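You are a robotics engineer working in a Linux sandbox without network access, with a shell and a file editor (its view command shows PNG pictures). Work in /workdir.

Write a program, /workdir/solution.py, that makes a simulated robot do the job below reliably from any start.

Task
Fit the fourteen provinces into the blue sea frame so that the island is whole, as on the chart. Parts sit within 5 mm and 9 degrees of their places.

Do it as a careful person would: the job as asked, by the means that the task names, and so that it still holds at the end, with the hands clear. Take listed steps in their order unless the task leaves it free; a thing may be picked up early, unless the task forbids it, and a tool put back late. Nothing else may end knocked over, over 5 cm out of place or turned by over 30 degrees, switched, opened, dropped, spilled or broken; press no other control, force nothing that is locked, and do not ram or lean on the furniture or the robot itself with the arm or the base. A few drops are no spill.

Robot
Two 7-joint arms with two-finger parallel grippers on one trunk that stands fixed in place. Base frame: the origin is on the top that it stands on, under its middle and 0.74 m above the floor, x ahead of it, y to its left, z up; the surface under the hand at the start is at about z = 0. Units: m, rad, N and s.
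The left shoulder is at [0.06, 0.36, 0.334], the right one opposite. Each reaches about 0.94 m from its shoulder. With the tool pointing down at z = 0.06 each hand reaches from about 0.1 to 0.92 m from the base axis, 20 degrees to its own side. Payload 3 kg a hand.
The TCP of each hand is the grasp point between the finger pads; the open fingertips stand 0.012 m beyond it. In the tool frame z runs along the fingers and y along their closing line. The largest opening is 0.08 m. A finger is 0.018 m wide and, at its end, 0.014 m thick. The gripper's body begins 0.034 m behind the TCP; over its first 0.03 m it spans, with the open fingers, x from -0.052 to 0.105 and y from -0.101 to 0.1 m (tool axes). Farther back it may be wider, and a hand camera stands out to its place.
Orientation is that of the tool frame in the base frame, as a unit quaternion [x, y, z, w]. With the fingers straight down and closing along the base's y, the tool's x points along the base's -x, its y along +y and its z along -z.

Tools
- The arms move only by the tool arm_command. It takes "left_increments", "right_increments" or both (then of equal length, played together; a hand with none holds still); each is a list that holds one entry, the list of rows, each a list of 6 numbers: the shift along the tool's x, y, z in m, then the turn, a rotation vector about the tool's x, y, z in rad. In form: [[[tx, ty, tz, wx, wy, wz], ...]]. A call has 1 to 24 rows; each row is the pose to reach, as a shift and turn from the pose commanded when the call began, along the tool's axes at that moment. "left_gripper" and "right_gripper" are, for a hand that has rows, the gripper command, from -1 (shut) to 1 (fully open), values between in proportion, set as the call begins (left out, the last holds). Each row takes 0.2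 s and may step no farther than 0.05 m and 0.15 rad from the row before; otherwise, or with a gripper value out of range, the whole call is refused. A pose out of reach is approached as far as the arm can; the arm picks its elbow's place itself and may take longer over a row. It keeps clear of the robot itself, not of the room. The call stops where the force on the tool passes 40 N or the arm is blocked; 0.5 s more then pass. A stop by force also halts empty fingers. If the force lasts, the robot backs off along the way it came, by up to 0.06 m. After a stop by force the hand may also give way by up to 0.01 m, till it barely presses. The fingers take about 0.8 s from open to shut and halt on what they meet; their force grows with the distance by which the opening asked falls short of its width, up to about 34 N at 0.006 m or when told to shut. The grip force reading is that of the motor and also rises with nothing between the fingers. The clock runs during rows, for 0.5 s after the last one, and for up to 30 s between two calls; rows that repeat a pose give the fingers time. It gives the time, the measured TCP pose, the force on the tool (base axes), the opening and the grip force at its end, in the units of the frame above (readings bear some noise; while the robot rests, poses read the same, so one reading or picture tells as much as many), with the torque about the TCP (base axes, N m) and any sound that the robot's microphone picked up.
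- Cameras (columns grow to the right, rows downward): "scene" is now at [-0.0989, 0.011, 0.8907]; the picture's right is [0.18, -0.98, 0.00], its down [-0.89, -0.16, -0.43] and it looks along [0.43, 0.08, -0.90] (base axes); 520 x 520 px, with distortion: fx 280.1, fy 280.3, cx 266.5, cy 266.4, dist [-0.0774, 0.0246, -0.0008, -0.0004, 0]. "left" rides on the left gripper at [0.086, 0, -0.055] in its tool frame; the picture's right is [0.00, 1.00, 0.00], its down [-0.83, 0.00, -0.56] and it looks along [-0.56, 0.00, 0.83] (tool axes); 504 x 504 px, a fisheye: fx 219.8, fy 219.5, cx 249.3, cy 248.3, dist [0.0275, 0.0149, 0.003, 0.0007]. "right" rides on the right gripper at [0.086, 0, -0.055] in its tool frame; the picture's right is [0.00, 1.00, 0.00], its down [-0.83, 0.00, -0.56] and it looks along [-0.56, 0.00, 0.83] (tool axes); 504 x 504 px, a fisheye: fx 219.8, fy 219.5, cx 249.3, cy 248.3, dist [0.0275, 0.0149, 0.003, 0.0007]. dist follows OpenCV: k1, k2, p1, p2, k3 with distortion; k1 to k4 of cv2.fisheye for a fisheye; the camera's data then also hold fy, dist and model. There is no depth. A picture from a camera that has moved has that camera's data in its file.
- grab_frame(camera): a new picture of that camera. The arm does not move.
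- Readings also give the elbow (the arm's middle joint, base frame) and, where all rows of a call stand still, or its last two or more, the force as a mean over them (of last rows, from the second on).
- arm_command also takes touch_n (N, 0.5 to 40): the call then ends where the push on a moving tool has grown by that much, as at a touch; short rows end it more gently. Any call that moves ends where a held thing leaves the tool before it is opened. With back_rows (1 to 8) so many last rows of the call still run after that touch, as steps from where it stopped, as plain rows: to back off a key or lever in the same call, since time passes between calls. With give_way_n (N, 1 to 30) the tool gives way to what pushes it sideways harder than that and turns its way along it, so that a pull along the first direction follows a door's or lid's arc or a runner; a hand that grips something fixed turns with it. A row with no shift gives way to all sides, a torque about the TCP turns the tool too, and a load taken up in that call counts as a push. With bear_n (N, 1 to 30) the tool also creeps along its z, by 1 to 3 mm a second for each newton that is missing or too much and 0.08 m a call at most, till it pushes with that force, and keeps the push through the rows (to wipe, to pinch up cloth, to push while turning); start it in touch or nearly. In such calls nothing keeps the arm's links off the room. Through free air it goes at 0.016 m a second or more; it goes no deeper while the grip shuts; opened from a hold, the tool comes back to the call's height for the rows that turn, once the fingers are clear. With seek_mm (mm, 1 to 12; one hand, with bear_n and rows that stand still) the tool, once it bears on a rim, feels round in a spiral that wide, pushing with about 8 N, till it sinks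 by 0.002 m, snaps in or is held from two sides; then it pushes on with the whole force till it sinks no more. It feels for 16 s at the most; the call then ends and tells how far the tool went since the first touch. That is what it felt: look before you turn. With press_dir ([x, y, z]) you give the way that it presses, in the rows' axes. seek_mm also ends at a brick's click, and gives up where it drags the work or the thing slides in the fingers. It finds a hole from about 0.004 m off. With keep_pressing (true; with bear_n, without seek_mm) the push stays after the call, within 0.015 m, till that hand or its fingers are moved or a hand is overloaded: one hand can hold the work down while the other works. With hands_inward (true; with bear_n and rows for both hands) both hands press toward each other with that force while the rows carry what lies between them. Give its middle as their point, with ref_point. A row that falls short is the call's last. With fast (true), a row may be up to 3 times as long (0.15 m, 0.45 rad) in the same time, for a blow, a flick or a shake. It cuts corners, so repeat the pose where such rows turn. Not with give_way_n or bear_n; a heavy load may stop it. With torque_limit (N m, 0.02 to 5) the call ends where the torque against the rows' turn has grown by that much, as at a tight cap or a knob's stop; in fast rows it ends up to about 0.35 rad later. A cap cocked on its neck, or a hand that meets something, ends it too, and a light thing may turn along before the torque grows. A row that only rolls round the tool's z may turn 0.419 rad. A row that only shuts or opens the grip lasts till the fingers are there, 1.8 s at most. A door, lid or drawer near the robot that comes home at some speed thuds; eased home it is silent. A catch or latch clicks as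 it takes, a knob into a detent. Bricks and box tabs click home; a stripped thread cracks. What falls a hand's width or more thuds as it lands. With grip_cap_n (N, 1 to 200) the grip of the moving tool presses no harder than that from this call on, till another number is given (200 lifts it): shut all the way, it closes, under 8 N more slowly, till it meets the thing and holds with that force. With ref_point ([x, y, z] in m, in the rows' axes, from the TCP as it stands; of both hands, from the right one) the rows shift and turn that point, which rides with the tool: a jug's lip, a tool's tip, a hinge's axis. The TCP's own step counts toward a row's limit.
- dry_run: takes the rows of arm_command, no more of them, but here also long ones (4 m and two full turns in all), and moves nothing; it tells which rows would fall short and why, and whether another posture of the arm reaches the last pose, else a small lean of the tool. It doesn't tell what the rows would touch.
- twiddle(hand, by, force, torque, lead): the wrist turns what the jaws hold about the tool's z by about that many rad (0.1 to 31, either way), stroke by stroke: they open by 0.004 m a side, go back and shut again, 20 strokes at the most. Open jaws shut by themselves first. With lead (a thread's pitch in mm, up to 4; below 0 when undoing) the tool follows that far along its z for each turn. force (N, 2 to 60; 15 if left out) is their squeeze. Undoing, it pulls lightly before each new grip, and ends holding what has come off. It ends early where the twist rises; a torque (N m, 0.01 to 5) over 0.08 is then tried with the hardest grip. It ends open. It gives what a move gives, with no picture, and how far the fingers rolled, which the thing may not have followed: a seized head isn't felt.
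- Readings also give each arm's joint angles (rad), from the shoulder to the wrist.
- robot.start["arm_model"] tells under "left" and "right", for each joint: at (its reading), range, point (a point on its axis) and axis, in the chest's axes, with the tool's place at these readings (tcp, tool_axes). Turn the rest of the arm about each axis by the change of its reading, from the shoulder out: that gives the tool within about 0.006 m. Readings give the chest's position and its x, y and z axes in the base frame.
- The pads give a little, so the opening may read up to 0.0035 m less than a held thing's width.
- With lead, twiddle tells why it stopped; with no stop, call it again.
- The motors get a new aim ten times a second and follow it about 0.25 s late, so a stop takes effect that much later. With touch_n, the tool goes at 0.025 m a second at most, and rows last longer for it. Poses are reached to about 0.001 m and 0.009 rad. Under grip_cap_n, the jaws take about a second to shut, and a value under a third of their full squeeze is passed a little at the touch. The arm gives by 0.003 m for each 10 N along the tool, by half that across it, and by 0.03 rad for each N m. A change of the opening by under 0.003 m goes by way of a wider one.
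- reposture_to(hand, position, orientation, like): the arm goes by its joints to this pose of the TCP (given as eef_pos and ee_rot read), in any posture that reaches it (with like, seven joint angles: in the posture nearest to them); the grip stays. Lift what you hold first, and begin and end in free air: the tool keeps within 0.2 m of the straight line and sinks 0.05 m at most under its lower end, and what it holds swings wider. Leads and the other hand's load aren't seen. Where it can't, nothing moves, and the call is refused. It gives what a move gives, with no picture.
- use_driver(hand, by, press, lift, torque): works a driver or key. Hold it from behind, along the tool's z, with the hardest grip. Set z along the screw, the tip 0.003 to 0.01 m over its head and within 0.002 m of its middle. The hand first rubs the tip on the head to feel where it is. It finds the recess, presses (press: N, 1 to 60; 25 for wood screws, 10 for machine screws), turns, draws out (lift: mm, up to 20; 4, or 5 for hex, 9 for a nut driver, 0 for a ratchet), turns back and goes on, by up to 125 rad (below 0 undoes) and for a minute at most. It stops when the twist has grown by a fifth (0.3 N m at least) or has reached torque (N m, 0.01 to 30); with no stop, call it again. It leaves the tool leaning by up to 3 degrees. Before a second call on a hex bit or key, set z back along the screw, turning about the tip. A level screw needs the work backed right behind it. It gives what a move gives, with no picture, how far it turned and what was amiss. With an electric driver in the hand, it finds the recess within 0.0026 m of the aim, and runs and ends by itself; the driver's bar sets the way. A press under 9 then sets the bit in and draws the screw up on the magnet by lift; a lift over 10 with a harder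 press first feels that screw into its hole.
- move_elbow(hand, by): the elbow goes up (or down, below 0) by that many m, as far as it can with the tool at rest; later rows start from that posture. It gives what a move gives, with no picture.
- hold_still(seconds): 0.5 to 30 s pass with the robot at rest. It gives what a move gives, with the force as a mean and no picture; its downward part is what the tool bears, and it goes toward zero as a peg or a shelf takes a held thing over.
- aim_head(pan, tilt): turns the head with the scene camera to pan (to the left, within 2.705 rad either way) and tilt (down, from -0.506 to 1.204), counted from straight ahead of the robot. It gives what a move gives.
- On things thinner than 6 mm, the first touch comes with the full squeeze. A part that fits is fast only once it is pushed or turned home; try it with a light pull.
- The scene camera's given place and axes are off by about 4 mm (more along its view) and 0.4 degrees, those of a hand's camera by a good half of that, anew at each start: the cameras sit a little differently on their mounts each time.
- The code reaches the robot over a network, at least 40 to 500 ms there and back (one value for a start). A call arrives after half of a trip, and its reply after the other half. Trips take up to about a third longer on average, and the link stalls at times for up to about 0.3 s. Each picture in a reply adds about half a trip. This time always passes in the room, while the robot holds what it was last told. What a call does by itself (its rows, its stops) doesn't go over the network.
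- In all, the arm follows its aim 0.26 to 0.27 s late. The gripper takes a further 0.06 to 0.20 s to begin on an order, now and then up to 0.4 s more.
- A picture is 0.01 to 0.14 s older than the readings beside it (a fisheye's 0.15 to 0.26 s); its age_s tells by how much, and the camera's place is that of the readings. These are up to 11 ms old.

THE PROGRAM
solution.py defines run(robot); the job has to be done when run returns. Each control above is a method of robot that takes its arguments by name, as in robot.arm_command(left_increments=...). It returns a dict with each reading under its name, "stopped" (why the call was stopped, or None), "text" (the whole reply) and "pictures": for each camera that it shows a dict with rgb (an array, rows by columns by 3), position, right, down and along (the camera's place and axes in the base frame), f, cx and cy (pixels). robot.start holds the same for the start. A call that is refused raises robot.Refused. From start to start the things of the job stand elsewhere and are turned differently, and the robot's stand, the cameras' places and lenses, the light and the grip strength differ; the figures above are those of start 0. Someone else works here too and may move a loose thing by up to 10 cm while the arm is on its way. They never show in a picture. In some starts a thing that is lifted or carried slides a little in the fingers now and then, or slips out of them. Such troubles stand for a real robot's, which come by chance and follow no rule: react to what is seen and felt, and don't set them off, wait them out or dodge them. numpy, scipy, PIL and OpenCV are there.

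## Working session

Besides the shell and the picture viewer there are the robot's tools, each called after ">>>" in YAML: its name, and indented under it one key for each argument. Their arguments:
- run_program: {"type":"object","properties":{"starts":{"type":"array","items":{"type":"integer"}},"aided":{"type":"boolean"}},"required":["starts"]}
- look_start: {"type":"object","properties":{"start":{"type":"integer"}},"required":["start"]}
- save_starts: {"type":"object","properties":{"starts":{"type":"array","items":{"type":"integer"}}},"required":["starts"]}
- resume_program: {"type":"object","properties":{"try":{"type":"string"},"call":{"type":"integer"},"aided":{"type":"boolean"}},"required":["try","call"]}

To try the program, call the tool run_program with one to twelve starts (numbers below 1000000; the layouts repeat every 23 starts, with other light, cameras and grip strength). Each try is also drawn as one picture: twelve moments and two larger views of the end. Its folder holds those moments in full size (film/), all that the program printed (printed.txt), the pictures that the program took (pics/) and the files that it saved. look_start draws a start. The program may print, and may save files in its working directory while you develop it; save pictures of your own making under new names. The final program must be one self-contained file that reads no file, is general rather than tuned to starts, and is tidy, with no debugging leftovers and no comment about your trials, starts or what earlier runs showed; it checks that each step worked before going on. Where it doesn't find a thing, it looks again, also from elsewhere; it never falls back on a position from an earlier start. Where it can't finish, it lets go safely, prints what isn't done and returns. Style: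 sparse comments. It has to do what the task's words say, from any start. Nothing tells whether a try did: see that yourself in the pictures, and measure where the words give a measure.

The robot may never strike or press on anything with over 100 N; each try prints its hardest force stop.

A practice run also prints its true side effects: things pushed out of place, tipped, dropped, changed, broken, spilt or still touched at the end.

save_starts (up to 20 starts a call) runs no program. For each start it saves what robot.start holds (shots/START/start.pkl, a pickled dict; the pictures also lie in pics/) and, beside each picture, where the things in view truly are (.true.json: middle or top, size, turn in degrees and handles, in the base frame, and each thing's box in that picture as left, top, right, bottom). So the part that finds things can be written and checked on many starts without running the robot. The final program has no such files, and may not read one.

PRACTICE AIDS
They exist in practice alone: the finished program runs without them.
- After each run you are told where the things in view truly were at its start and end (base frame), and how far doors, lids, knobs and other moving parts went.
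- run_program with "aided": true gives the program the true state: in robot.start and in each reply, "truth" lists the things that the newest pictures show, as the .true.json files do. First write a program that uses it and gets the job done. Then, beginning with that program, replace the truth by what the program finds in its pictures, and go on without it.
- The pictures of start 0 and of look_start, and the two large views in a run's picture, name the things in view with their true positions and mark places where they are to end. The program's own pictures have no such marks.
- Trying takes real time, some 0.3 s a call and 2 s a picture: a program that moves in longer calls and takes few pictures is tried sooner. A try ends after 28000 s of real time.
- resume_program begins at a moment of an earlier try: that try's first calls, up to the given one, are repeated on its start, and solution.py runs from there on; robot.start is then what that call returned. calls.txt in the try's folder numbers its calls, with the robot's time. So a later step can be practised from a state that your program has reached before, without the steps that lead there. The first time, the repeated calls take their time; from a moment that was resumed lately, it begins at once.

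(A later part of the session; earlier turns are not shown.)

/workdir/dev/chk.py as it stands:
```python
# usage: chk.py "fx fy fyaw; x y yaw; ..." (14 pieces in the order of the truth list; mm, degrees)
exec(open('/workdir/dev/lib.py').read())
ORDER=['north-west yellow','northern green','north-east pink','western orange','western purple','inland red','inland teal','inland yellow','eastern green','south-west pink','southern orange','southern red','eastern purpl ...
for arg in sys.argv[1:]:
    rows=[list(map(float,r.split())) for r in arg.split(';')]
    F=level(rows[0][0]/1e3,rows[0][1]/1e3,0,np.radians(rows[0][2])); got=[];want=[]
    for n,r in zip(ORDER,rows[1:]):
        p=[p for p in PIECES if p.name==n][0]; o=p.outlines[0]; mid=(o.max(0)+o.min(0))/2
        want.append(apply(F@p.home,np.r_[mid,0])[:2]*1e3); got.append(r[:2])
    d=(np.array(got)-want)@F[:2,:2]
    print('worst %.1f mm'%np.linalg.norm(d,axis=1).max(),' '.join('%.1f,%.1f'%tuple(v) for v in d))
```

>>> run_program:
  starts: [112,113,114,115,116,117,118,119,120,121,122,126]

```text
start 112: the program ran to its end; ended at 589 s after 455 calls; force stops 0; side effects: none; picture: runs/021_start112/film.png
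truly, at the start (base frame, m): blue sea frame middle [0.337, 0.04, 0.009], turned -90.0 degrees; yellow province piece middle [0.339, 0.229, 0.014], turned -178.0 degrees; green province piece middle [0.211, 0.241, 0.014], turned -155.0 degrees; pink province piece middle [0.523, -0.344, 0.014], turned -174.0 degrees; orange province piece middle [0.187, -0.105, 0.014], turned 90.0 degrees; purple province piece middle [0.506, 0.424, 0.014], turned -13.0 degrees; red province piece middle [0.173, 0.099, 0.014], turned -60.0 degrees; teal province piece middle [0.613, 0.337, 0.014], turned 85.0 degrees; yellow province piece middle [0.39, -0.355, 0.014], turned -172.0 degrees; green province piece middle [0.085, -0.136, 0.014], turned -178.0 degrees; pink province piece middle [0.233, 0.462, 0.014], turned 39.0 degrees; orange province piece middle [0.297, 0.353, 0.014], turned -29.0 degrees; red province piece middle [0.351, 0.524, 0.014], turned 93.0 degrees; purple province piece middle [0.383, -0.158, 0.014], turned -103.0 degrees; teal province piece middle [0.265, -0.199, 0.014], turned -55.0 degrees; island chart middle [0.624, -0.02, 0.133], turned -91.0 degrees
truly, at the end (base frame, m): blue sea frame middle [0.337, 0.04, 0.009], turned -90.0 degrees; yellow province piece middle [0.397, 0.086, 0.025], turned -90.0 degrees; green province piece middle [0.388, 0.032, 0.025], turned -91.0 degrees; pink province piece middle [0.396, -0.026, 0.025], turned -91.0 degrees; orange province piece middle [0.348, 0.13, 0.025], turned -90.0 degrees; purple province piece middle [0.312, 0.08, 0.025], turned -90.0 degrees; red province piece middle [0.355, 0.077, 0.025], turned -90.0 degrees; teal province piece middle [0.331, 0.029, 0.025], turned -90.0 degrees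; yellow province piece middle [0.354, 0.001, 0.025], turned -90.0 degrees; green province piece middle [0.356, -0.055, 0.025], turned -91.0 degrees; pink province piece middle [0.294, 0.131, 0.025], turned -90.0 degrees; orange province piece middle [0.278, 0.073, 0.025], turned -90.0 degrees; red province piece middle [0.28, 0.024, 0.025], turned -90.0 degrees; purple province piece middle [0.303, -0.018, 0.025], turned -91.0 degrees; teal province piece middle [0.301, -0.062, 0.025], turned -91.0 degrees
The inland teal province needs another go: the left arm did not arrive: stopped (left hand): the held thing left the tool; the commanded pose is now the measured one.

start 113: the program ran to its end; ended at 538 s after 450 calls; force stops 0; side effects: none; picture: runs/021_start113/film.png
truly, at the start (base frame, m): blue sea frame middle [0.366, 0.364, 0.009], turned -90.0 degrees; yellow province piece middle [0.221, 0.554, 0.014], turned 178.0 degrees; green province piece middle [0.19, 0.457, 0.014], turned -56.0 degrees; pink province piece middle [0.34, -0.005, 0.014], turned -135.0 degrees; orange province piece middle [0.183, 0.175, 0.014], turned -115.0 degrees; purple province piece middle [0.376, 0.588, 0.014], turned -26.0 degrees; red province piece middle [0.061, 0.675, 0.014], turned 27.0 degrees; teal province piece middle [0.437, 0.83, 0.014], turned -104.0 degrees; yellow province piece middle [0.35, 0.129, 0.014], turned -134.0 degrees; green province piece middle [0.149, 0.054, 0.014], turned -170.0 degrees; pink province piece middle [0.469, 0.561, 0.014], turned 92.0 degrees; orange province piece middle [0.22, 0.661, 0.014], turned -27.0 degrees; red province piece middle [0.1, 0.772, 0.014], turned -25.0 degrees; purple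 province piece middle [0.459, 0.156, 0.014], turned 161.0 degrees; teal province piece middle [0.203, 0.353, 0.014], turned -6.0 degrees; island chart middle [0.641, 0.325, 0.133], turned -92.0 degrees
truly, at the end (base frame, m): blue sea frame middle [0.366, 0.364, 0.009], turned -90.0 degrees; yellow province piece middle [0.425, 0.41, 0.025], turned -91.0 degrees; green province piece middle [0.416, 0.357, 0.025], turned -90.0 degrees; pink province piece middle [0.426, 0.299, 0.025], turned -91.0 degrees; orange province piece middle [0.376, 0.454, 0.025], turned -91.0 degrees; purple province piece middle [0.341, 0.404, 0.025], turned -90.0 degrees; red province piece middle [0.384, 0.402, 0.025], turned -91.0 degrees; teal province piece middle [0.36, 0.353, 0.025], turned -89.0 degrees; yellow province piece middle [0.384, 0.325, 0.025], turned -89.0 degrees; green province piece middle [0.386, 0.27, 0.025], turned -90.0 degrees; pink province piece middle [0.322, 0.456, 0.025], turned -90.0 degrees; orange province piece middle [0.306, 0.398, 0.025], turned -90.0 degrees; red province piece middle [0.308, 0.348, 0.025], turned -90.0 degrees; purple province piece middle [0.332, 0.307, 0.025], turned -90.0 degrees; teal province piece middle [0.331, 0.262, 0.025], turned -89.0 degrees
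The southern red province needs another go: it is not where it was.

start 114: the program ran to its end; ended at 730 s after 492 calls; force stops 0; side effects: none; picture: runs/021_start114/film.png
truly, at the start (base frame, m): blue sea frame middle [0.335, 0.028, 0.009], turned -101.0 degrees; yellow province piece middle [0.289, 0.35, 0.014], turned -178.0 degrees; green province piece middle [0.197, 0.295, 0.014], turned -106.0 degrees; pink province piece middle [0.284, -0.217, 0.014], turned 133.0 degrees; orange province piece middle [0.088, -0.11, 0.014], turned -11.0 degrees; purple province piece middle [0.068, 0.219, 0.014], turned 2.0 degrees; red province piece middle [0.471, 0.308, 0.014], turned 53.0 degrees; teal province piece middle [0.288, 0.242, 0.014], turned 1.0 degrees; yellow province piece middle [0.38, -0.361, 0.014], turned 133.0 degrees; green province piece middle [0.131, -0.231, 0.014], turned 86.0 degrees; pink province piece middle [0.435, 0.406, 0.014], turned -120.0 degrees; orange province piece middle [0.326, 0.516, 0.014], turned -164.0 degrees; red province piece middle [0.375, 0.311, 0.014], turned 57.0 degrees; purple province piece middle [0.409, -0.22, 0.014], turned -19.0 degrees; teal province piece middle [0.092, 0.135, 0.014], turned -75.0 degrees; island chart middle [0.591, 0.04, 0.133], turned -90.0 degrees
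truly, at the end (base frame, m): blue sea frame middle [0.335, 0.028, 0.009], turned -101.0 degrees; yellow province piece middle [0.402, 0.061, 0.025], turned -102.0 degrees; green province piece middle [0.383, 0.011, 0.025], turned -102.0 degrees; pink province piece middle [0.381, -0.047, 0.025], turned -102.0 degrees; orange province piece middle [0.363, 0.114, 0.025], turned -102.0 degrees; purple province piece middle [0.319, 0.072, 0.025], turned -102.0 degrees; red province piece middle [0.359, 0.061, 0.025], turned -102.0 degrees; teal province piece middle [0.328, 0.019, 0.025], turned -100.0 degrees; yellow province piece middle [0.345, -0.014, 0.025], turned -101.0 degrees; green province piece middle [0.336, -0.068, 0.025], turned -101.0 degrees; pink province piece middle [0.31, 0.127, 0.025], turned -101.0 degrees; orange province piece middle [0.283, 0.073, 0.025], turned -101.0 degrees; red province piece middle [0.275, 0.024, 0.025], turned -101.0 degrees; purple province piece middle [0.291, -0.021, 0.025], turned -101.0 degrees; teal province piece middle [0.28, -0.065, 0.025], turned -101.0 degrees
The western purple province needs another go: the right arm cannot get there: it found no way there; nothing moved.

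start 115: the program ran to its end; ended at 759 s after 484 calls; force stops 0; side effects: none; picture: runs/021_start115/film.png
truly, at the start (base frame, m): blue sea frame middle [0.337, 0.09, 0.009], turned -90.0 degrees; yellow province piece middle [0.228, 0.284, 0.014], turned -177.0 degrees; green province piece middle [0.518, 0.516, 0.014], turned -78.0 degrees; pink province piece middle [0.543, -0.209, 0.014], turned 102.0 degrees; orange province piece middle [0.116, 0.044, 0.014], turned -129.0 degrees; purple province piece middle [0.49, 0.114, 0.014], turned 157.0 degrees; red province piece middle [0.442, 0.288, 0.014], turned -69.0 degrees; teal province piece middle [0.572, 0.387, 0.014], turned -130.0 degrees; yellow province piece middle [0.15, -0.12, 0.014], turned -112.0 degrees; green province piece middle [0.236, -0.263, 0.014], turned -82.0 degrees; pink province piece middle [0.235, 0.429, 0.014], turned -116.0 degrees; orange province piece middle [0.49, 0.198, 0.014], turned 90.0 degrees; red province piece middle [0.112, 0.22, 0.014], turned 35.0 degrees; purple province piece middle [0.434, -0.268, 0.014], turned -47.0 degrees; teal province piece middle [0.286, -0.108, 0.014], turned 176.0 degrees; island chart middle [0.641, 0.09, 0.133], turned -90.0 degrees
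truly, at the end (base frame, m): blue sea frame middle [0.337, 0.09, 0.009], turned -90.0 degrees; yellow province piece middle [0.396, 0.136, 0.025], turned -90.0 degrees; green province piece middle [0.388, 0.082, 0.025], turned -90.0 degrees; pink province piece middle [0.397, 0.025, 0.025], turned -90.0 degrees; orange province piece middle [0.347, 0.181, 0.025], turned -92.0 degrees; purple province piece middle [0.313, 0.129, 0.025], turned -90.0 degrees; red province piece middle [0.355, 0.126, 0.025], turned -90.0 degrees; teal province piece middle [0.332, 0.078, 0.025], turned -90.0 degrees; yellow province piece middle [0.356, 0.051, 0.025], turned -90.0 degrees; green province piece middle [0.357, -0.005, 0.025], turned -91.0 degrees; pink province piece middle [0.293, 0.182, 0.025], turned -89.0 degrees; orange province piece middle [0.277, 0.123, 0.025], turned -90.0 degrees; red province piece middle [0.28, 0.074, 0.025], turned -90.0 degrees; purple province piece middle [0.303, 0.032, 0.025], turned -90.0 degrees; teal province piece middle [0.302, -0.012, 0.025], turned -90.0 degrees
The south-west pink province needs another go: it is not in the fingers as it should be.

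start 116: the program ran to its end; ended at 633 s after 495 calls; force stops 0; side effects: none; picture: runs/021_start116/film.png
truly, at the start (base frame, m): blue sea frame middle [0.287, 0.24, 0.009], turned -90.0 degrees; yellow province piece middle [0.26, 0.538, 0.014], turned -154.0 degrees; green province piece middle [0.157, 0.472, 0.014], turned -145.0 degrees; pink province piece middle [0.382, 0.012, 0.014], turned -50.0 degrees; orange province piece middle [0.474, -0.122, 0.014], turned -170.0 degrees; purple province piece middle [0.051, 0.513, 0.014], turned 53.0 degrees; red province piece middle [0.241, 0.665, 0.014], turned -177.0 degrees; teal province piece middle [0.546, 0.552, 0.014], turned -37.0 degrees; yellow province piece middle [0.065, 0.186, 0.014], turned -166.0 degrees; green province piece middle [0.113, -0.056, 0.014], turned -45.0 degrees; pink province piece middle [0.386, 0.54, 0.014], turned 137.0 degrees; orange province piece middle [0.405, 0.635, 0.014], turned -9.0 degrees; red province piece middle [0.434, 0.443, 0.014], turned 83.0 degrees; purple province piece middle [0.445, 0.22, 0.014], turned 1.0 degrees; teal province piece middle [0.217, -0.025, 0.014], turned -52.0 degrees; island chart middle [0.591, 0.24, 0.133], turned -90.0 degrees
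truly, at the end (base frame, m): blue sea frame middle [0.287, 0.24, 0.009], turned -90.0 degrees; yellow province piece middle [0.347, 0.286, 0.025], turned -91.0 degrees; green province piece middle [0.338, 0.233, 0.025], turned -90.0 degrees; pink province piece middle [0.347, 0.175, 0.025], turned -91.0 degrees; orange province piece middle [0.298, 0.33, 0.025], turned -90.0 degrees; purple province piece middle [0.263, 0.28, 0.025], turned -91.0 degrees; red province piece middle [0.305, 0.278, 0.025], turned -91.0 degrees; teal province piece middle [0.282, 0.23, 0.025], turned -89.0 degrees; yellow province piece middle [0.306, 0.201, 0.025], turned -91.0 degrees; green province piece middle [0.307, 0.145, 0.025], turned -91.0 degrees; pink province piece middle [0.244, 0.333, 0.025], turned -91.0 degrees; orange province piece middle [0.228, 0.274, 0.025], turned -89.0 degrees; red province piece middle [0.23, 0.224, 0.025], turned -90.0 degrees; purple province piece middle [0.253, 0.183, 0.025], turned -91.0 degrees; teal province piece middle [0.252, 0.138, 0.025], turned -90.0 degrees

start 117: the program ran to its end; ended at 728 s after 460 calls; force stops 0; side effects: none; picture: runs/021_start117/film.png
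truly, at the start (base frame, m): blue sea frame middle [0.361, 0.13, 0.009], turned 1.0 degrees; yellow province piece middle [0.344, 0.379, 0.014], turned -166.0 degrees; green province piece middle [0.243, 0.326, 0.014], turned -28.0 degrees; pink province piece middle [0.489, -0.262, 0.014], turned 122.0 degrees; orange province piece middle [0.129, 0.017, 0.014], turned -17.0 degrees; purple province piece middle [0.35, 0.304, 0.014], turned 1.0 degrees; red province piece middle [0.517, 0.377, 0.014], turned 35.0 degrees; teal province piece middle [0.6, 0.501, 0.014], turned 8.0 degrees; yellow province piece middle [0.152, -0.231, 0.014], turned -148.0 degrees; green province piece middle [0.334, -0.176, 0.014], turned -89.0 degrees; pink province piece middle [0.381, 0.488, 0.014], turned 56.0 degrees; orange province piece middle [0.255, 0.535, 0.014], turned 63.0 degrees; red province piece middle [0.426, 0.29, 0.014], turned 5.0 degrees; purple province piece middle [0.445, -0.057, 0.014], turned -136.0 degrees; teal province piece middle [0.32, -0.045, 0.014], turned 13.0 degrees; island chart middle [0.649, 0.082, 0.133], turned -91.0 degrees
truly, at the end (base frame, m): blue sea frame middle [0.361, 0.13, 0.009], turned 1.0 degrees; yellow province piece middle [0.314, 0.188, 0.025], turned 0.0 degrees; green province piece middle [0.367, 0.181, 0.025], turned 1.0 degrees; pink province piece middle [0.424, 0.191, 0.025], turned 0.0 degrees; orange province piece middle [0.27, 0.139, 0.025], turned 0.0 degrees; purple province piece middle [0.321, 0.105, 0.025], turned 1.0 degrees; red province piece middle [0.323, 0.147, 0.025], turned 0.0 degrees; teal province piece middle [0.372, 0.124, 0.025], turned 1.0 degrees; yellow province piece middle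 [0.399, 0.149, 0.025], turned 2.0 degrees; green province piece middle [0.454, 0.15, 0.025], turned 1.0 degrees; pink province piece middle [0.269, 0.084, 0.025], turned 1.0 degrees; orange province piece middle [0.327, 0.07, 0.025], turned 1.0 degrees; red province piece middle [0.377, 0.072, 0.025], turned 1.0 degrees; purple province piece middle [0.419, 0.097, 0.025], turned 1.0 degrees; teal province piece middle [0.463, 0.096, 0.025], turned 1.0 degrees
The south-west pink province needs another go: it is not where it was.

start 118: the program ran to its end; ended at 743 s after 467 calls; force stops 0; side effects: none; picture: runs/021_start118/film.png
truly, at the start (base frame, m): blue sea frame middle [0.33, -0.106, 0.009], turned -89.0 degrees; yellow province piece middle [0.281, 0.112, 0.014], turned -177.0 degrees; green province piece middle [0.443, 0.1, 0.014], turned 107.0 degrees; pink province piece middle [0.45, -0.515, 0.014], turned 84.0 degrees; orange province piece middle [0.296, -0.327, 0.014], turned 167.0 degrees; purple province piece middle [0.592, 0.273, 0.014], turned -166.0 degrees; red province piece middle [0.229, 0.309, 0.014], turned 180.0 degrees; teal province piece middle [0.627, 0.161, 0.014], turned -113.0 degrees; yellow province piece middle [0.116, -0.128, 0.014], turned -126.0 degrees; green province piece middle [0.366, -0.422, 0.014], turned -77.0 degrees; pink province piece middle [0.218, 0.207, 0.014], turned 146.0 degrees; orange province piece middle [0.385, 0.367, 0.014], turned -101.0 degrees; red province piece middle [0.424, 0.209, 0.014], turned 166.0 degrees; purple province piece middle [0.483, -0.334, 0.014], turned -81.0 degrees; teal province piece middle [0.268, -0.424, 0.014], turned -116.0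 degrees; island chart middle [0.641, -0.11, 0.133], turned -90.0 degrees
truly, at the end (base frame, m): blue sea frame middle [0.33, -0.106, 0.009], turned -89.0 degrees; yellow province piece middle [0.389, -0.06, 0.025], turned -90.0 degrees; green province piece middle [0.381, -0.113, 0.025], turned -89.0 degrees; pink province piece middle [0.391, -0.17, 0.025], turned -91.0 degrees; orange province piece middle [0.339, -0.016, 0.025], turned -90.0 degrees; purple province piece middle [0.305, -0.066, 0.025], turned -91.0 degrees; red province piece middle [0.347, -0.069, 0.025], turned -90.0 degrees; teal province piece middle [0.324, -0.116, 0.025], turned -89.0 degrees; yellow province piece middle [0.349, -0.144, 0.025], turned -89.0 degrees; green province piece middle [0.351, -0.2, 0.025], turned -90.0 degrees; pink province piece middle [0.286, -0.014, 0.025], turned -90.0 degrees; orange province piece middle [0.27, -0.074, 0.025], turned -89.0 degrees; red province piece middle [0.273, -0.123, 0.025], turned -89.0 degrees; purple province piece middle [0.297, -0.164, 0.025], turned -89.0 degrees; teal province piece middle [0.296, -0.208, 0.025], turned -89.0 degrees; round sand layer middle [0.244, -0.696, 0.006], turned -86.0 degrees

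start 119: the program ran to its end; ended at 607 s after 489 calls; force stops 0; side effects: none; picture: runs/021_start119/film.png
truly, at the start (base frame, m): blue sea frame middle [0.337, 0.49, 0.009], turned -90.0 degrees; yellow province piece middle [0.362, 0.793, 0.014], turned 166.0 degrees; green province piece middle [0.259, 0.758, 0.014], turned -87.0 degrees; pink province piece middle [0.486, 0.284, 0.014], turned 74.0 degrees; orange province piece middle [0.207, 0.287, 0.014], turned 124.0 degrees; purple province piece middle [0.479, 0.698, 0.014], turned -36.0 degrees; red province piece middle [0.083, 0.594, 0.014], turned 118.0 degrees; teal province piece middle [0.379, 0.687, 0.014], turned -14.0 degrees; yellow province piece middle [0.401, 0.177, 0.014], turned -121.0 degrees; green province piece middle [0.16, 0.186, 0.014], turned 24.0 degrees; pink province piece middle [0.545, 0.79, 0.014], turned -7.0 degrees; orange province piece middle [0.464, 0.913, 0.014], turned 88.0 degrees; red province piece middle [0.163, 0.761, 0.014], turned 161.0 degrees; purple province piece middle [0.533, 0.158, 0.014], turned 157.0 degrees; teal province piece middle [0.488, 0.449, 0.014], turned -160.0 degrees; lighthouse lantern middle [0.408, -0.036, 0.011], turned 180.0 degrees
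truly, at the end (base frame, m): blue sea frame middle [0.337, 0.49, 0.009], turned -90.0 degrees; yellow province piece middle [0.397, 0.535, 0.025], turned -91.0 degrees; green province piece middle [0.388, 0.482, 0.025], turned -91.0 degrees; pink province piece middle [0.397, 0.425, 0.025], turned -91.0 degrees; orange province piece middle [0.348, 0.579, 0.025], turned -91.0 degrees; purple province piece middle [0.313, 0.529, 0.025], turned -91.0 degrees; red province piece middle [0.355, 0.527, 0.025], turned -91.0 degrees; teal province piece middle [0.331, 0.478, 0.025], turned -89.0 degrees; yellow province piece middle [0.356, 0.451, 0.025], turned -90.0 degrees; green province piece middle [0.357, 0.395, 0.025], turned -90.0 degrees; pink province piece middle [0.294, 0.582, 0.025], turned -90.0 degrees; orange province piece middle [0.278, 0.523, 0.025], turned -90.0 degrees; red province piece middle [0.28, 0.474, 0.025], turned -90.0 degrees; purple province piece middle [0.303, 0.432, 0.025], turned -91.0 degrees; teal province piece middle [0.302, 0.388, 0.025], turned -90.0 degrees
The south-east teal province needs another go: the left arm cannot get there: it found no way there; nothing moved.
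The south-west pink province needs another go: it is not where it was.

start 120: the program ran to its end; ended at 715 s after 461 calls; force stops 0; side effects: none; picture: runs/021_start120/film.png
truly, at the start (base frame, m): blue sea frame middle [0.296, -0.032, 0.009], turned -5.0 degrees; yellow province piece middle [0.332, 0.265, 0.014], turned 178.0 degrees; green province piece middle [0.447, 0.315, 0.014], turned 135.0 degrees; pink province piece middle [0.498, -0.395, 0.014], turned -157.0 degrees; orange province piece middle [0.254, -0.205, 0.014], turned 157.0 degrees; purple province piece middle [0.441, 0.225, 0.014], turned 2.0 degrees; red province piece middle [0.242, 0.219, 0.014], turned 99.0 degrees; teal province piece middle [0.495, 0.05, 0.014], turned 174.0 degrees; yellow province piece middle [0.23, -0.405, 0.014], turned 41.0 degrees; green province piece middle [0.353, -0.349, 0.014], turned -179.0 degrees; pink province piece middle [0.459, 0.137, 0.014], turned -84.0 degrees; orange province piece middle [0.087, 0.068, 0.014], turned -77.0 degrees; red province piece middle [0.363, 0.134, 0.014], turned 174.0 degrees; purple province piece middle [0.47, -0.208, 0.014], turned -57.0 degrees; teal province piece middle [0.141, -0.219, 0.014], turned -18.0 degrees; island chart middle [0.646, -0.051, 0.133], turned -91.0 degrees
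truly, at the end (base frame, m): blue sea frame middle [0.296, -0.032, 0.009], turned -5.0 degrees; yellow province piece middle [0.256, 0.031, 0.025], turned -6.0 degrees; green province piece middle [0.308, 0.018, 0.025], turned -5.0 degrees; pink province piece middle [0.366, 0.022, 0.025], turned -6.0 degrees; orange province piece middle [0.207, -0.014, 0.025], turned -6.0 degrees; purple province piece middle [0.255, -0.052, 0.025], turned -5.0 degrees; red province piece middle [0.26, -0.011, 0.025], turned -6.0 degrees; teal province piece middle [0.307, -0.039, 0.025], turned -5.0 degrees; yellow province piece middle [0.337, -0.017, 0.025], turned -5.0 degrees; green province piece middle [0.392, -0.021, 0.025], turned -5.0 degrees; pink province piece middle [0.2, -0.067, 0.025], turned -5.0 degrees; orange province piece middle [0.258, -0.089, 0.025], turned -5.0 degrees; red province piece middle [0.308, -0.09, 0.025], turned -4.0 degrees; purple province piece middle [0.351, -0.07, 0.025], turned -5.0 degrees; teal province piece middle [0.394, -0.076, 0.025], turned -5.0 degrees

start 121: the program ran to its end; ended at 563 s after 486 calls; force stops 0; side effects: none; picture: runs/021_start121/film.png
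truly, at the start (base frame, m): blue sea frame middle [0.332, 0.021, 0.009], turned -91.0 degrees; yellow province piece middle [0.372, 0.259, 0.014], turned 180.0 degrees; green province piece middle [0.12, 0.234, 0.014], turned 1.0 degrees; pink province piece middle [0.441, -0.166, 0.014], turned 0.0 degrees; orange province piece middle [0.417, -0.245, 0.014], turned 172.0 degrees; purple province piece middle [0.49, 0.034, 0.014], turned 70.0 degrees; red province piece middle [0.46, 0.498, 0.014], turned -150.0 degrees; teal province piece middle [0.501, 0.352, 0.014], turned 24.0 degrees; yellow province piece middle [0.16, -0.044, 0.014], turned -154.0 degrees; green province piece middle [0.07, -0.223, 0.014], turned 160.0 degrees; pink province piece middle [0.265, 0.513, 0.014], turned 15.0 degrees; orange province piece middle [0.206, 0.229, 0.014], turned 135.0 degrees; red province piece middle [0.471, 0.247, 0.014], turned 15.0 degrees; purple province piece middle [0.558, -0.235, 0.014], turned 7.0 degrees; teal province piece middle [0.266, -0.321, 0.014], turned 126.0 degrees; island chart middle [0.641, 0.04, 0.133], turned -90.0 degrees
truly, at the end (base frame, m): blue sea frame middle [0.332, 0.021, 0.009], turned -91.0 degrees; yellow province piece middle [0.392, 0.066, 0.025], turned -92.0 degrees; green province piece middle [0.383, 0.013, 0.025], turned -91.0 degrees; pink province piece middle [0.391, -0.045, 0.025], turned -92.0 degrees; orange province piece middle [0.344, 0.112, 0.025], turned -92.0 degrees; purple province piece middle [0.309, 0.062, 0.025], turned -91.0 degrees; red province piece middle [0.351, 0.058, 0.025], turned -91.0 degrees; teal province piece middle [0.326, 0.011, 0.025], turned -90.0 degrees; yellow province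 piece middle [0.35, -0.018, 0.025], turned -91.0 degrees; green province piece middle [0.35, -0.073, 0.025], turned -91.0 degrees; pink province piece middle [0.289, 0.114, 0.025], turned -91.0 degrees; orange province piece middle [0.273, 0.057, 0.025], turned -91.0 degrees; red province piece middle [0.274, 0.007, 0.025], turned -91.0 degrees; purple province piece middle [0.297, -0.035, 0.025], turned -91.0 degrees; teal province piece middle [0.295, -0.08, 0.025], turned -91.0 degrees
The eastern green province needs another go: the left arm cannot get there: it found no way there; nothing moved.

start 122: the program ran to its end; ended at 634 s after 506 calls; force stops 0; side effects: none; picture: runs/021_start122/film.png
truly, at the start (base frame, m): blue sea frame middle [0.337, 0.39, 0.009], turned -90.0 degrees; yellow province piece middle [0.341, 0.68, 0.014], turned -157.0 degrees; green province piece middle [0.145, 0.572, 0.014], turned -61.0 degrees; pink province piece middle [0.623, 0.119, 0.014], turned 81.0 degrees; orange province piece middle [0.174, 0.442, 0.014], turned 49.0 degrees; purple province piece middle [0.476, 0.647, 0.014], turned -9.0 degrees; red province piece middle [0.27, 0.8, 0.014], turned 57.0 degrees; teal province piece middle [0.491, 0.395, 0.014], turned -12.0 degrees; yellow province piece middle [0.287, 0.127, 0.014], turned -119.0 degrees; green province piece middle [0.175, 0.065, 0.014], turned -169.0 degrees; pink province piece middle [0.488, 0.544, 0.014], turned 98.0 degrees; orange province piece middle [0.371, 0.824, 0.014], turned -156.0 degrees; red province piece middle [0.385, 0.592, 0.014], turned -128.0 degrees; purple province piece middle [0.434, 0.154, 0.014], turned 5.0 degrees; teal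 province piece middle [0.095, 0.233, 0.014], turned 34.0 degrees; lighthouse lantern middle [0.408, -0.136, 0.011], turned 180.0 degrees
truly, at the end (base frame, m): blue sea frame middle [0.337, 0.39, 0.009], turned -90.0 degrees; yellow province piece middle [0.396, 0.435, 0.025], turned -91.0 degrees; green province piece middle [0.387, 0.382, 0.025], turned -91.0 degrees; pink province piece middle [0.396, 0.324, 0.025], turned -91.0 degrees; orange province piece middle [0.347, 0.48, 0.025], turned -91.0 degrees; purple province piece middle [0.313, 0.43, 0.025], turned -90.0 degrees; red province piece middle [0.355, 0.427, 0.025], turned -91.0 degrees; teal province piece middle [0.331, 0.379, 0.025], turned -89.0 degrees; yellow province piece middle [0.355, 0.351, 0.025], turned -91.0 degrees; green province piece middle [0.357, 0.296, 0.025], turned -90.0 degrees; pink province piece middle [0.294, 0.482, 0.025], turned -90.0 degrees; orange province piece middle [0.277, 0.424, 0.025], turned -90.0 degrees; red province piece middle [0.279, 0.374, 0.025], turned -90.0 degrees; purple province piece middle [0.303, 0.333, 0.025], turned -90.0 degrees; teal province piece middle [0.302, 0.288, 0.025], turned -90.0 degrees
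The south-east teal province needs another go: the right arm cannot get there: it found no way there; nothing moved.

start 126: the program ran to its end; ended at 839 s after 556 calls; force stops 0; side effects: none; picture: runs/021_start126/film.png
truly, at the start (base frame, m): blue sea frame middle [0.146, 0.194, 0.009], turned -178.0 degrees; yellow province piece middle [0.338, 0.458, 0.014], turned -152.0 degrees; green province piece middle [0.099, 0.471, 0.014], turned 0.0 degrees; pink province piece middle [0.457, -0.024, 0.014], turned 120.0 degrees; orange province piece middle [0.354, -0.1, 0.014], turned -158.0 degrees; purple province piece middle [0.4, 0.657, 0.014], turned -88.0 degrees; red province piece middle [0.583, 0.711, 0.014], turned 146.0 degrees; teal province piece middle [0.219, 0.51, 0.014], turned -3.0 degrees; yellow province piece middle [0.366, 0.098, 0.014], turned -178.0 degrees; green province piece middle [0.25, -0.047, 0.014], turned 172.0 degrees; pink province piece middle [0.477, 0.423, 0.014], turned -106.0 degrees; orange province piece middle [0.086, 0.561, 0.014], turned -118.0 degrees; red province piece middle [0.562, 0.615, 0.014], turned -60.0 degrees; purple province piece middle [0.456, 0.088, 0.014], turned -68.0 degrees; teal province piece middle [0.396, 0.182, 0.014], turned -57.0 degrees; island chart middle [0.651, 0.293, 0.133], turned -90.0 degrees
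truly, at the end (base frame, m): blue sea frame middle [0.161, 0.164, 0.009], turned 180.0 degrees; yellow province piece middle [0.207, 0.105, 0.025], turned 179.0 degrees; green province piece middle [0.154, 0.113, 0.025], turned 180.0 degrees; pink province piece middle [0.096, 0.105, 0.025], turned 179.0 degrees; orange province piece middle [0.251, 0.154, 0.025], turned 179.0 degrees; purple province piece middle [0.201, 0.189, 0.025], turned -180.0 degrees; red province piece middle [0.199, 0.147, 0.025], turned 179.0 degrees; teal province piece middle [0.151, 0.17, 0.025], turned -179.0 degrees; yellow province piece middle [0.122, 0.146, 0.025], turned -180.0 degrees; green province piece middle [0.067, 0.144, 0.025], turned -180.0 degrees; pink province piece middle [0.253, 0.209, 0.025], turned -180.0 degrees; orange province piece middle [0.195, 0.224, 0.025], turned -180.0 degrees; red province piece middle [0.146, 0.222, 0.025], turned -180.0 degrees; purple province piece middle [0.104, 0.198, 0.025], turned 180.0 degrees; teal province piece middle [0.06, 0.199, 0.025], turned -180.0 degrees
```

```bash
cd /workdir; python3 dev/chk.py \
"337 40 -90;397 86;388 32;396 -26;348 130;312 80;355 77;331 29;354 1;356 -55;294 131;278 73;280 24;303 -18;301 -62" \
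"366 364 -90;425 410;416 357;426 299;376 454;341 404;384 402;360 353;384 325;386 270;322 456;306 398;308 348;332 307;331 262" \
"335 28 -101;402 61;383 11;381 -47;363 114;319 72;359 61;328 19;345 -14;336 -68;310 127;283 73;275 24;291 -21;280 -65" \
"337 90 -90;396 136;388 82;397 25;347 181;313 129;355 126;332 78;356 51;357 -5;293 182;277 123;280 74;303 32;302 -12" \
"287 240 -90;347 286;338 233;347 175;298 330;263 280;305 278;282 230;306 201;307 145;244 333;228 274;230 224;253 183;252 138" \
"361 130 1;314 188;367 181;424 191;270 139;321 105;323 147;372 124;399 149;454 150;269 84;327 70;377 72;419 97;463 96" \
"330 -106 -89;389 -60;381 -113;391 -170;339 -16;305 -66;347 -69;324 -116;349 -144;351 -200;286 -14;270 -74;273 -123;297 -164;296 -208" \
"337 490 -90;397 535;388 482;397 425;348 579;313 529;355 527;331 478;356 451;357 395;294 582;278 523;280 474;303 432;302 388" \
"296 -32 -5;256 31;308 18;366 22;207 -14;255 -52;260 -11;307 -39;337 -17;392 -21;200 -67;258 -89;308 -90;351 -70;394 -76" \
"332 21 -91;392 66;383 13;391 -45;344 112;309 62;351 58;326 11;350 -18;350 -73;289 114;273 57;274 7;297 -35;295 -80" \
"337 390 -90;396 435;387 382;396 324;347 480;313 430;355 427;331 379;355 351;357 296;294 482;277 424;279 374;303 333;302 288" \
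"161 164 180;207 105;154 113;96 105;251 154;201 189;199 147;151 170;122 146;67 144;253 209;195 224;146 222;104 198;60 199" | cut -c1-12 | tr '\n' ';'; echo; ls runs/021_start115/pics | wc -l; python3 - <<'E'
from PIL import Image, ImageDraw
import glob
f=sorted(glob.glob('runs/021_start115/pics/*.png'))
f=f[-16:]
W=Image.new('RGB',(1280,1040))
for k,n in enumerate(f):
    i=Image.open(n).convert('RGB').crop((92,130,412,390)); ImageDraw.Draw(i).text((2,2),n.split('/')[-1],fill='white'); W.paste(i,((k%4)*320,(k//4)*260))
W.save('dev/s115.png')
E
```

```text
worst 2.3 mm;worst 1.7 mm;worst 2.5 mm;worst 2.7 mm;worst 2.3 mm;worst 2.0 mm;worst 2.1 mm;worst 3.0 mm;worst 2.5 mm;worst 1.9 mm;worst 1.9 mm;worst 1.7 mm;
156
```

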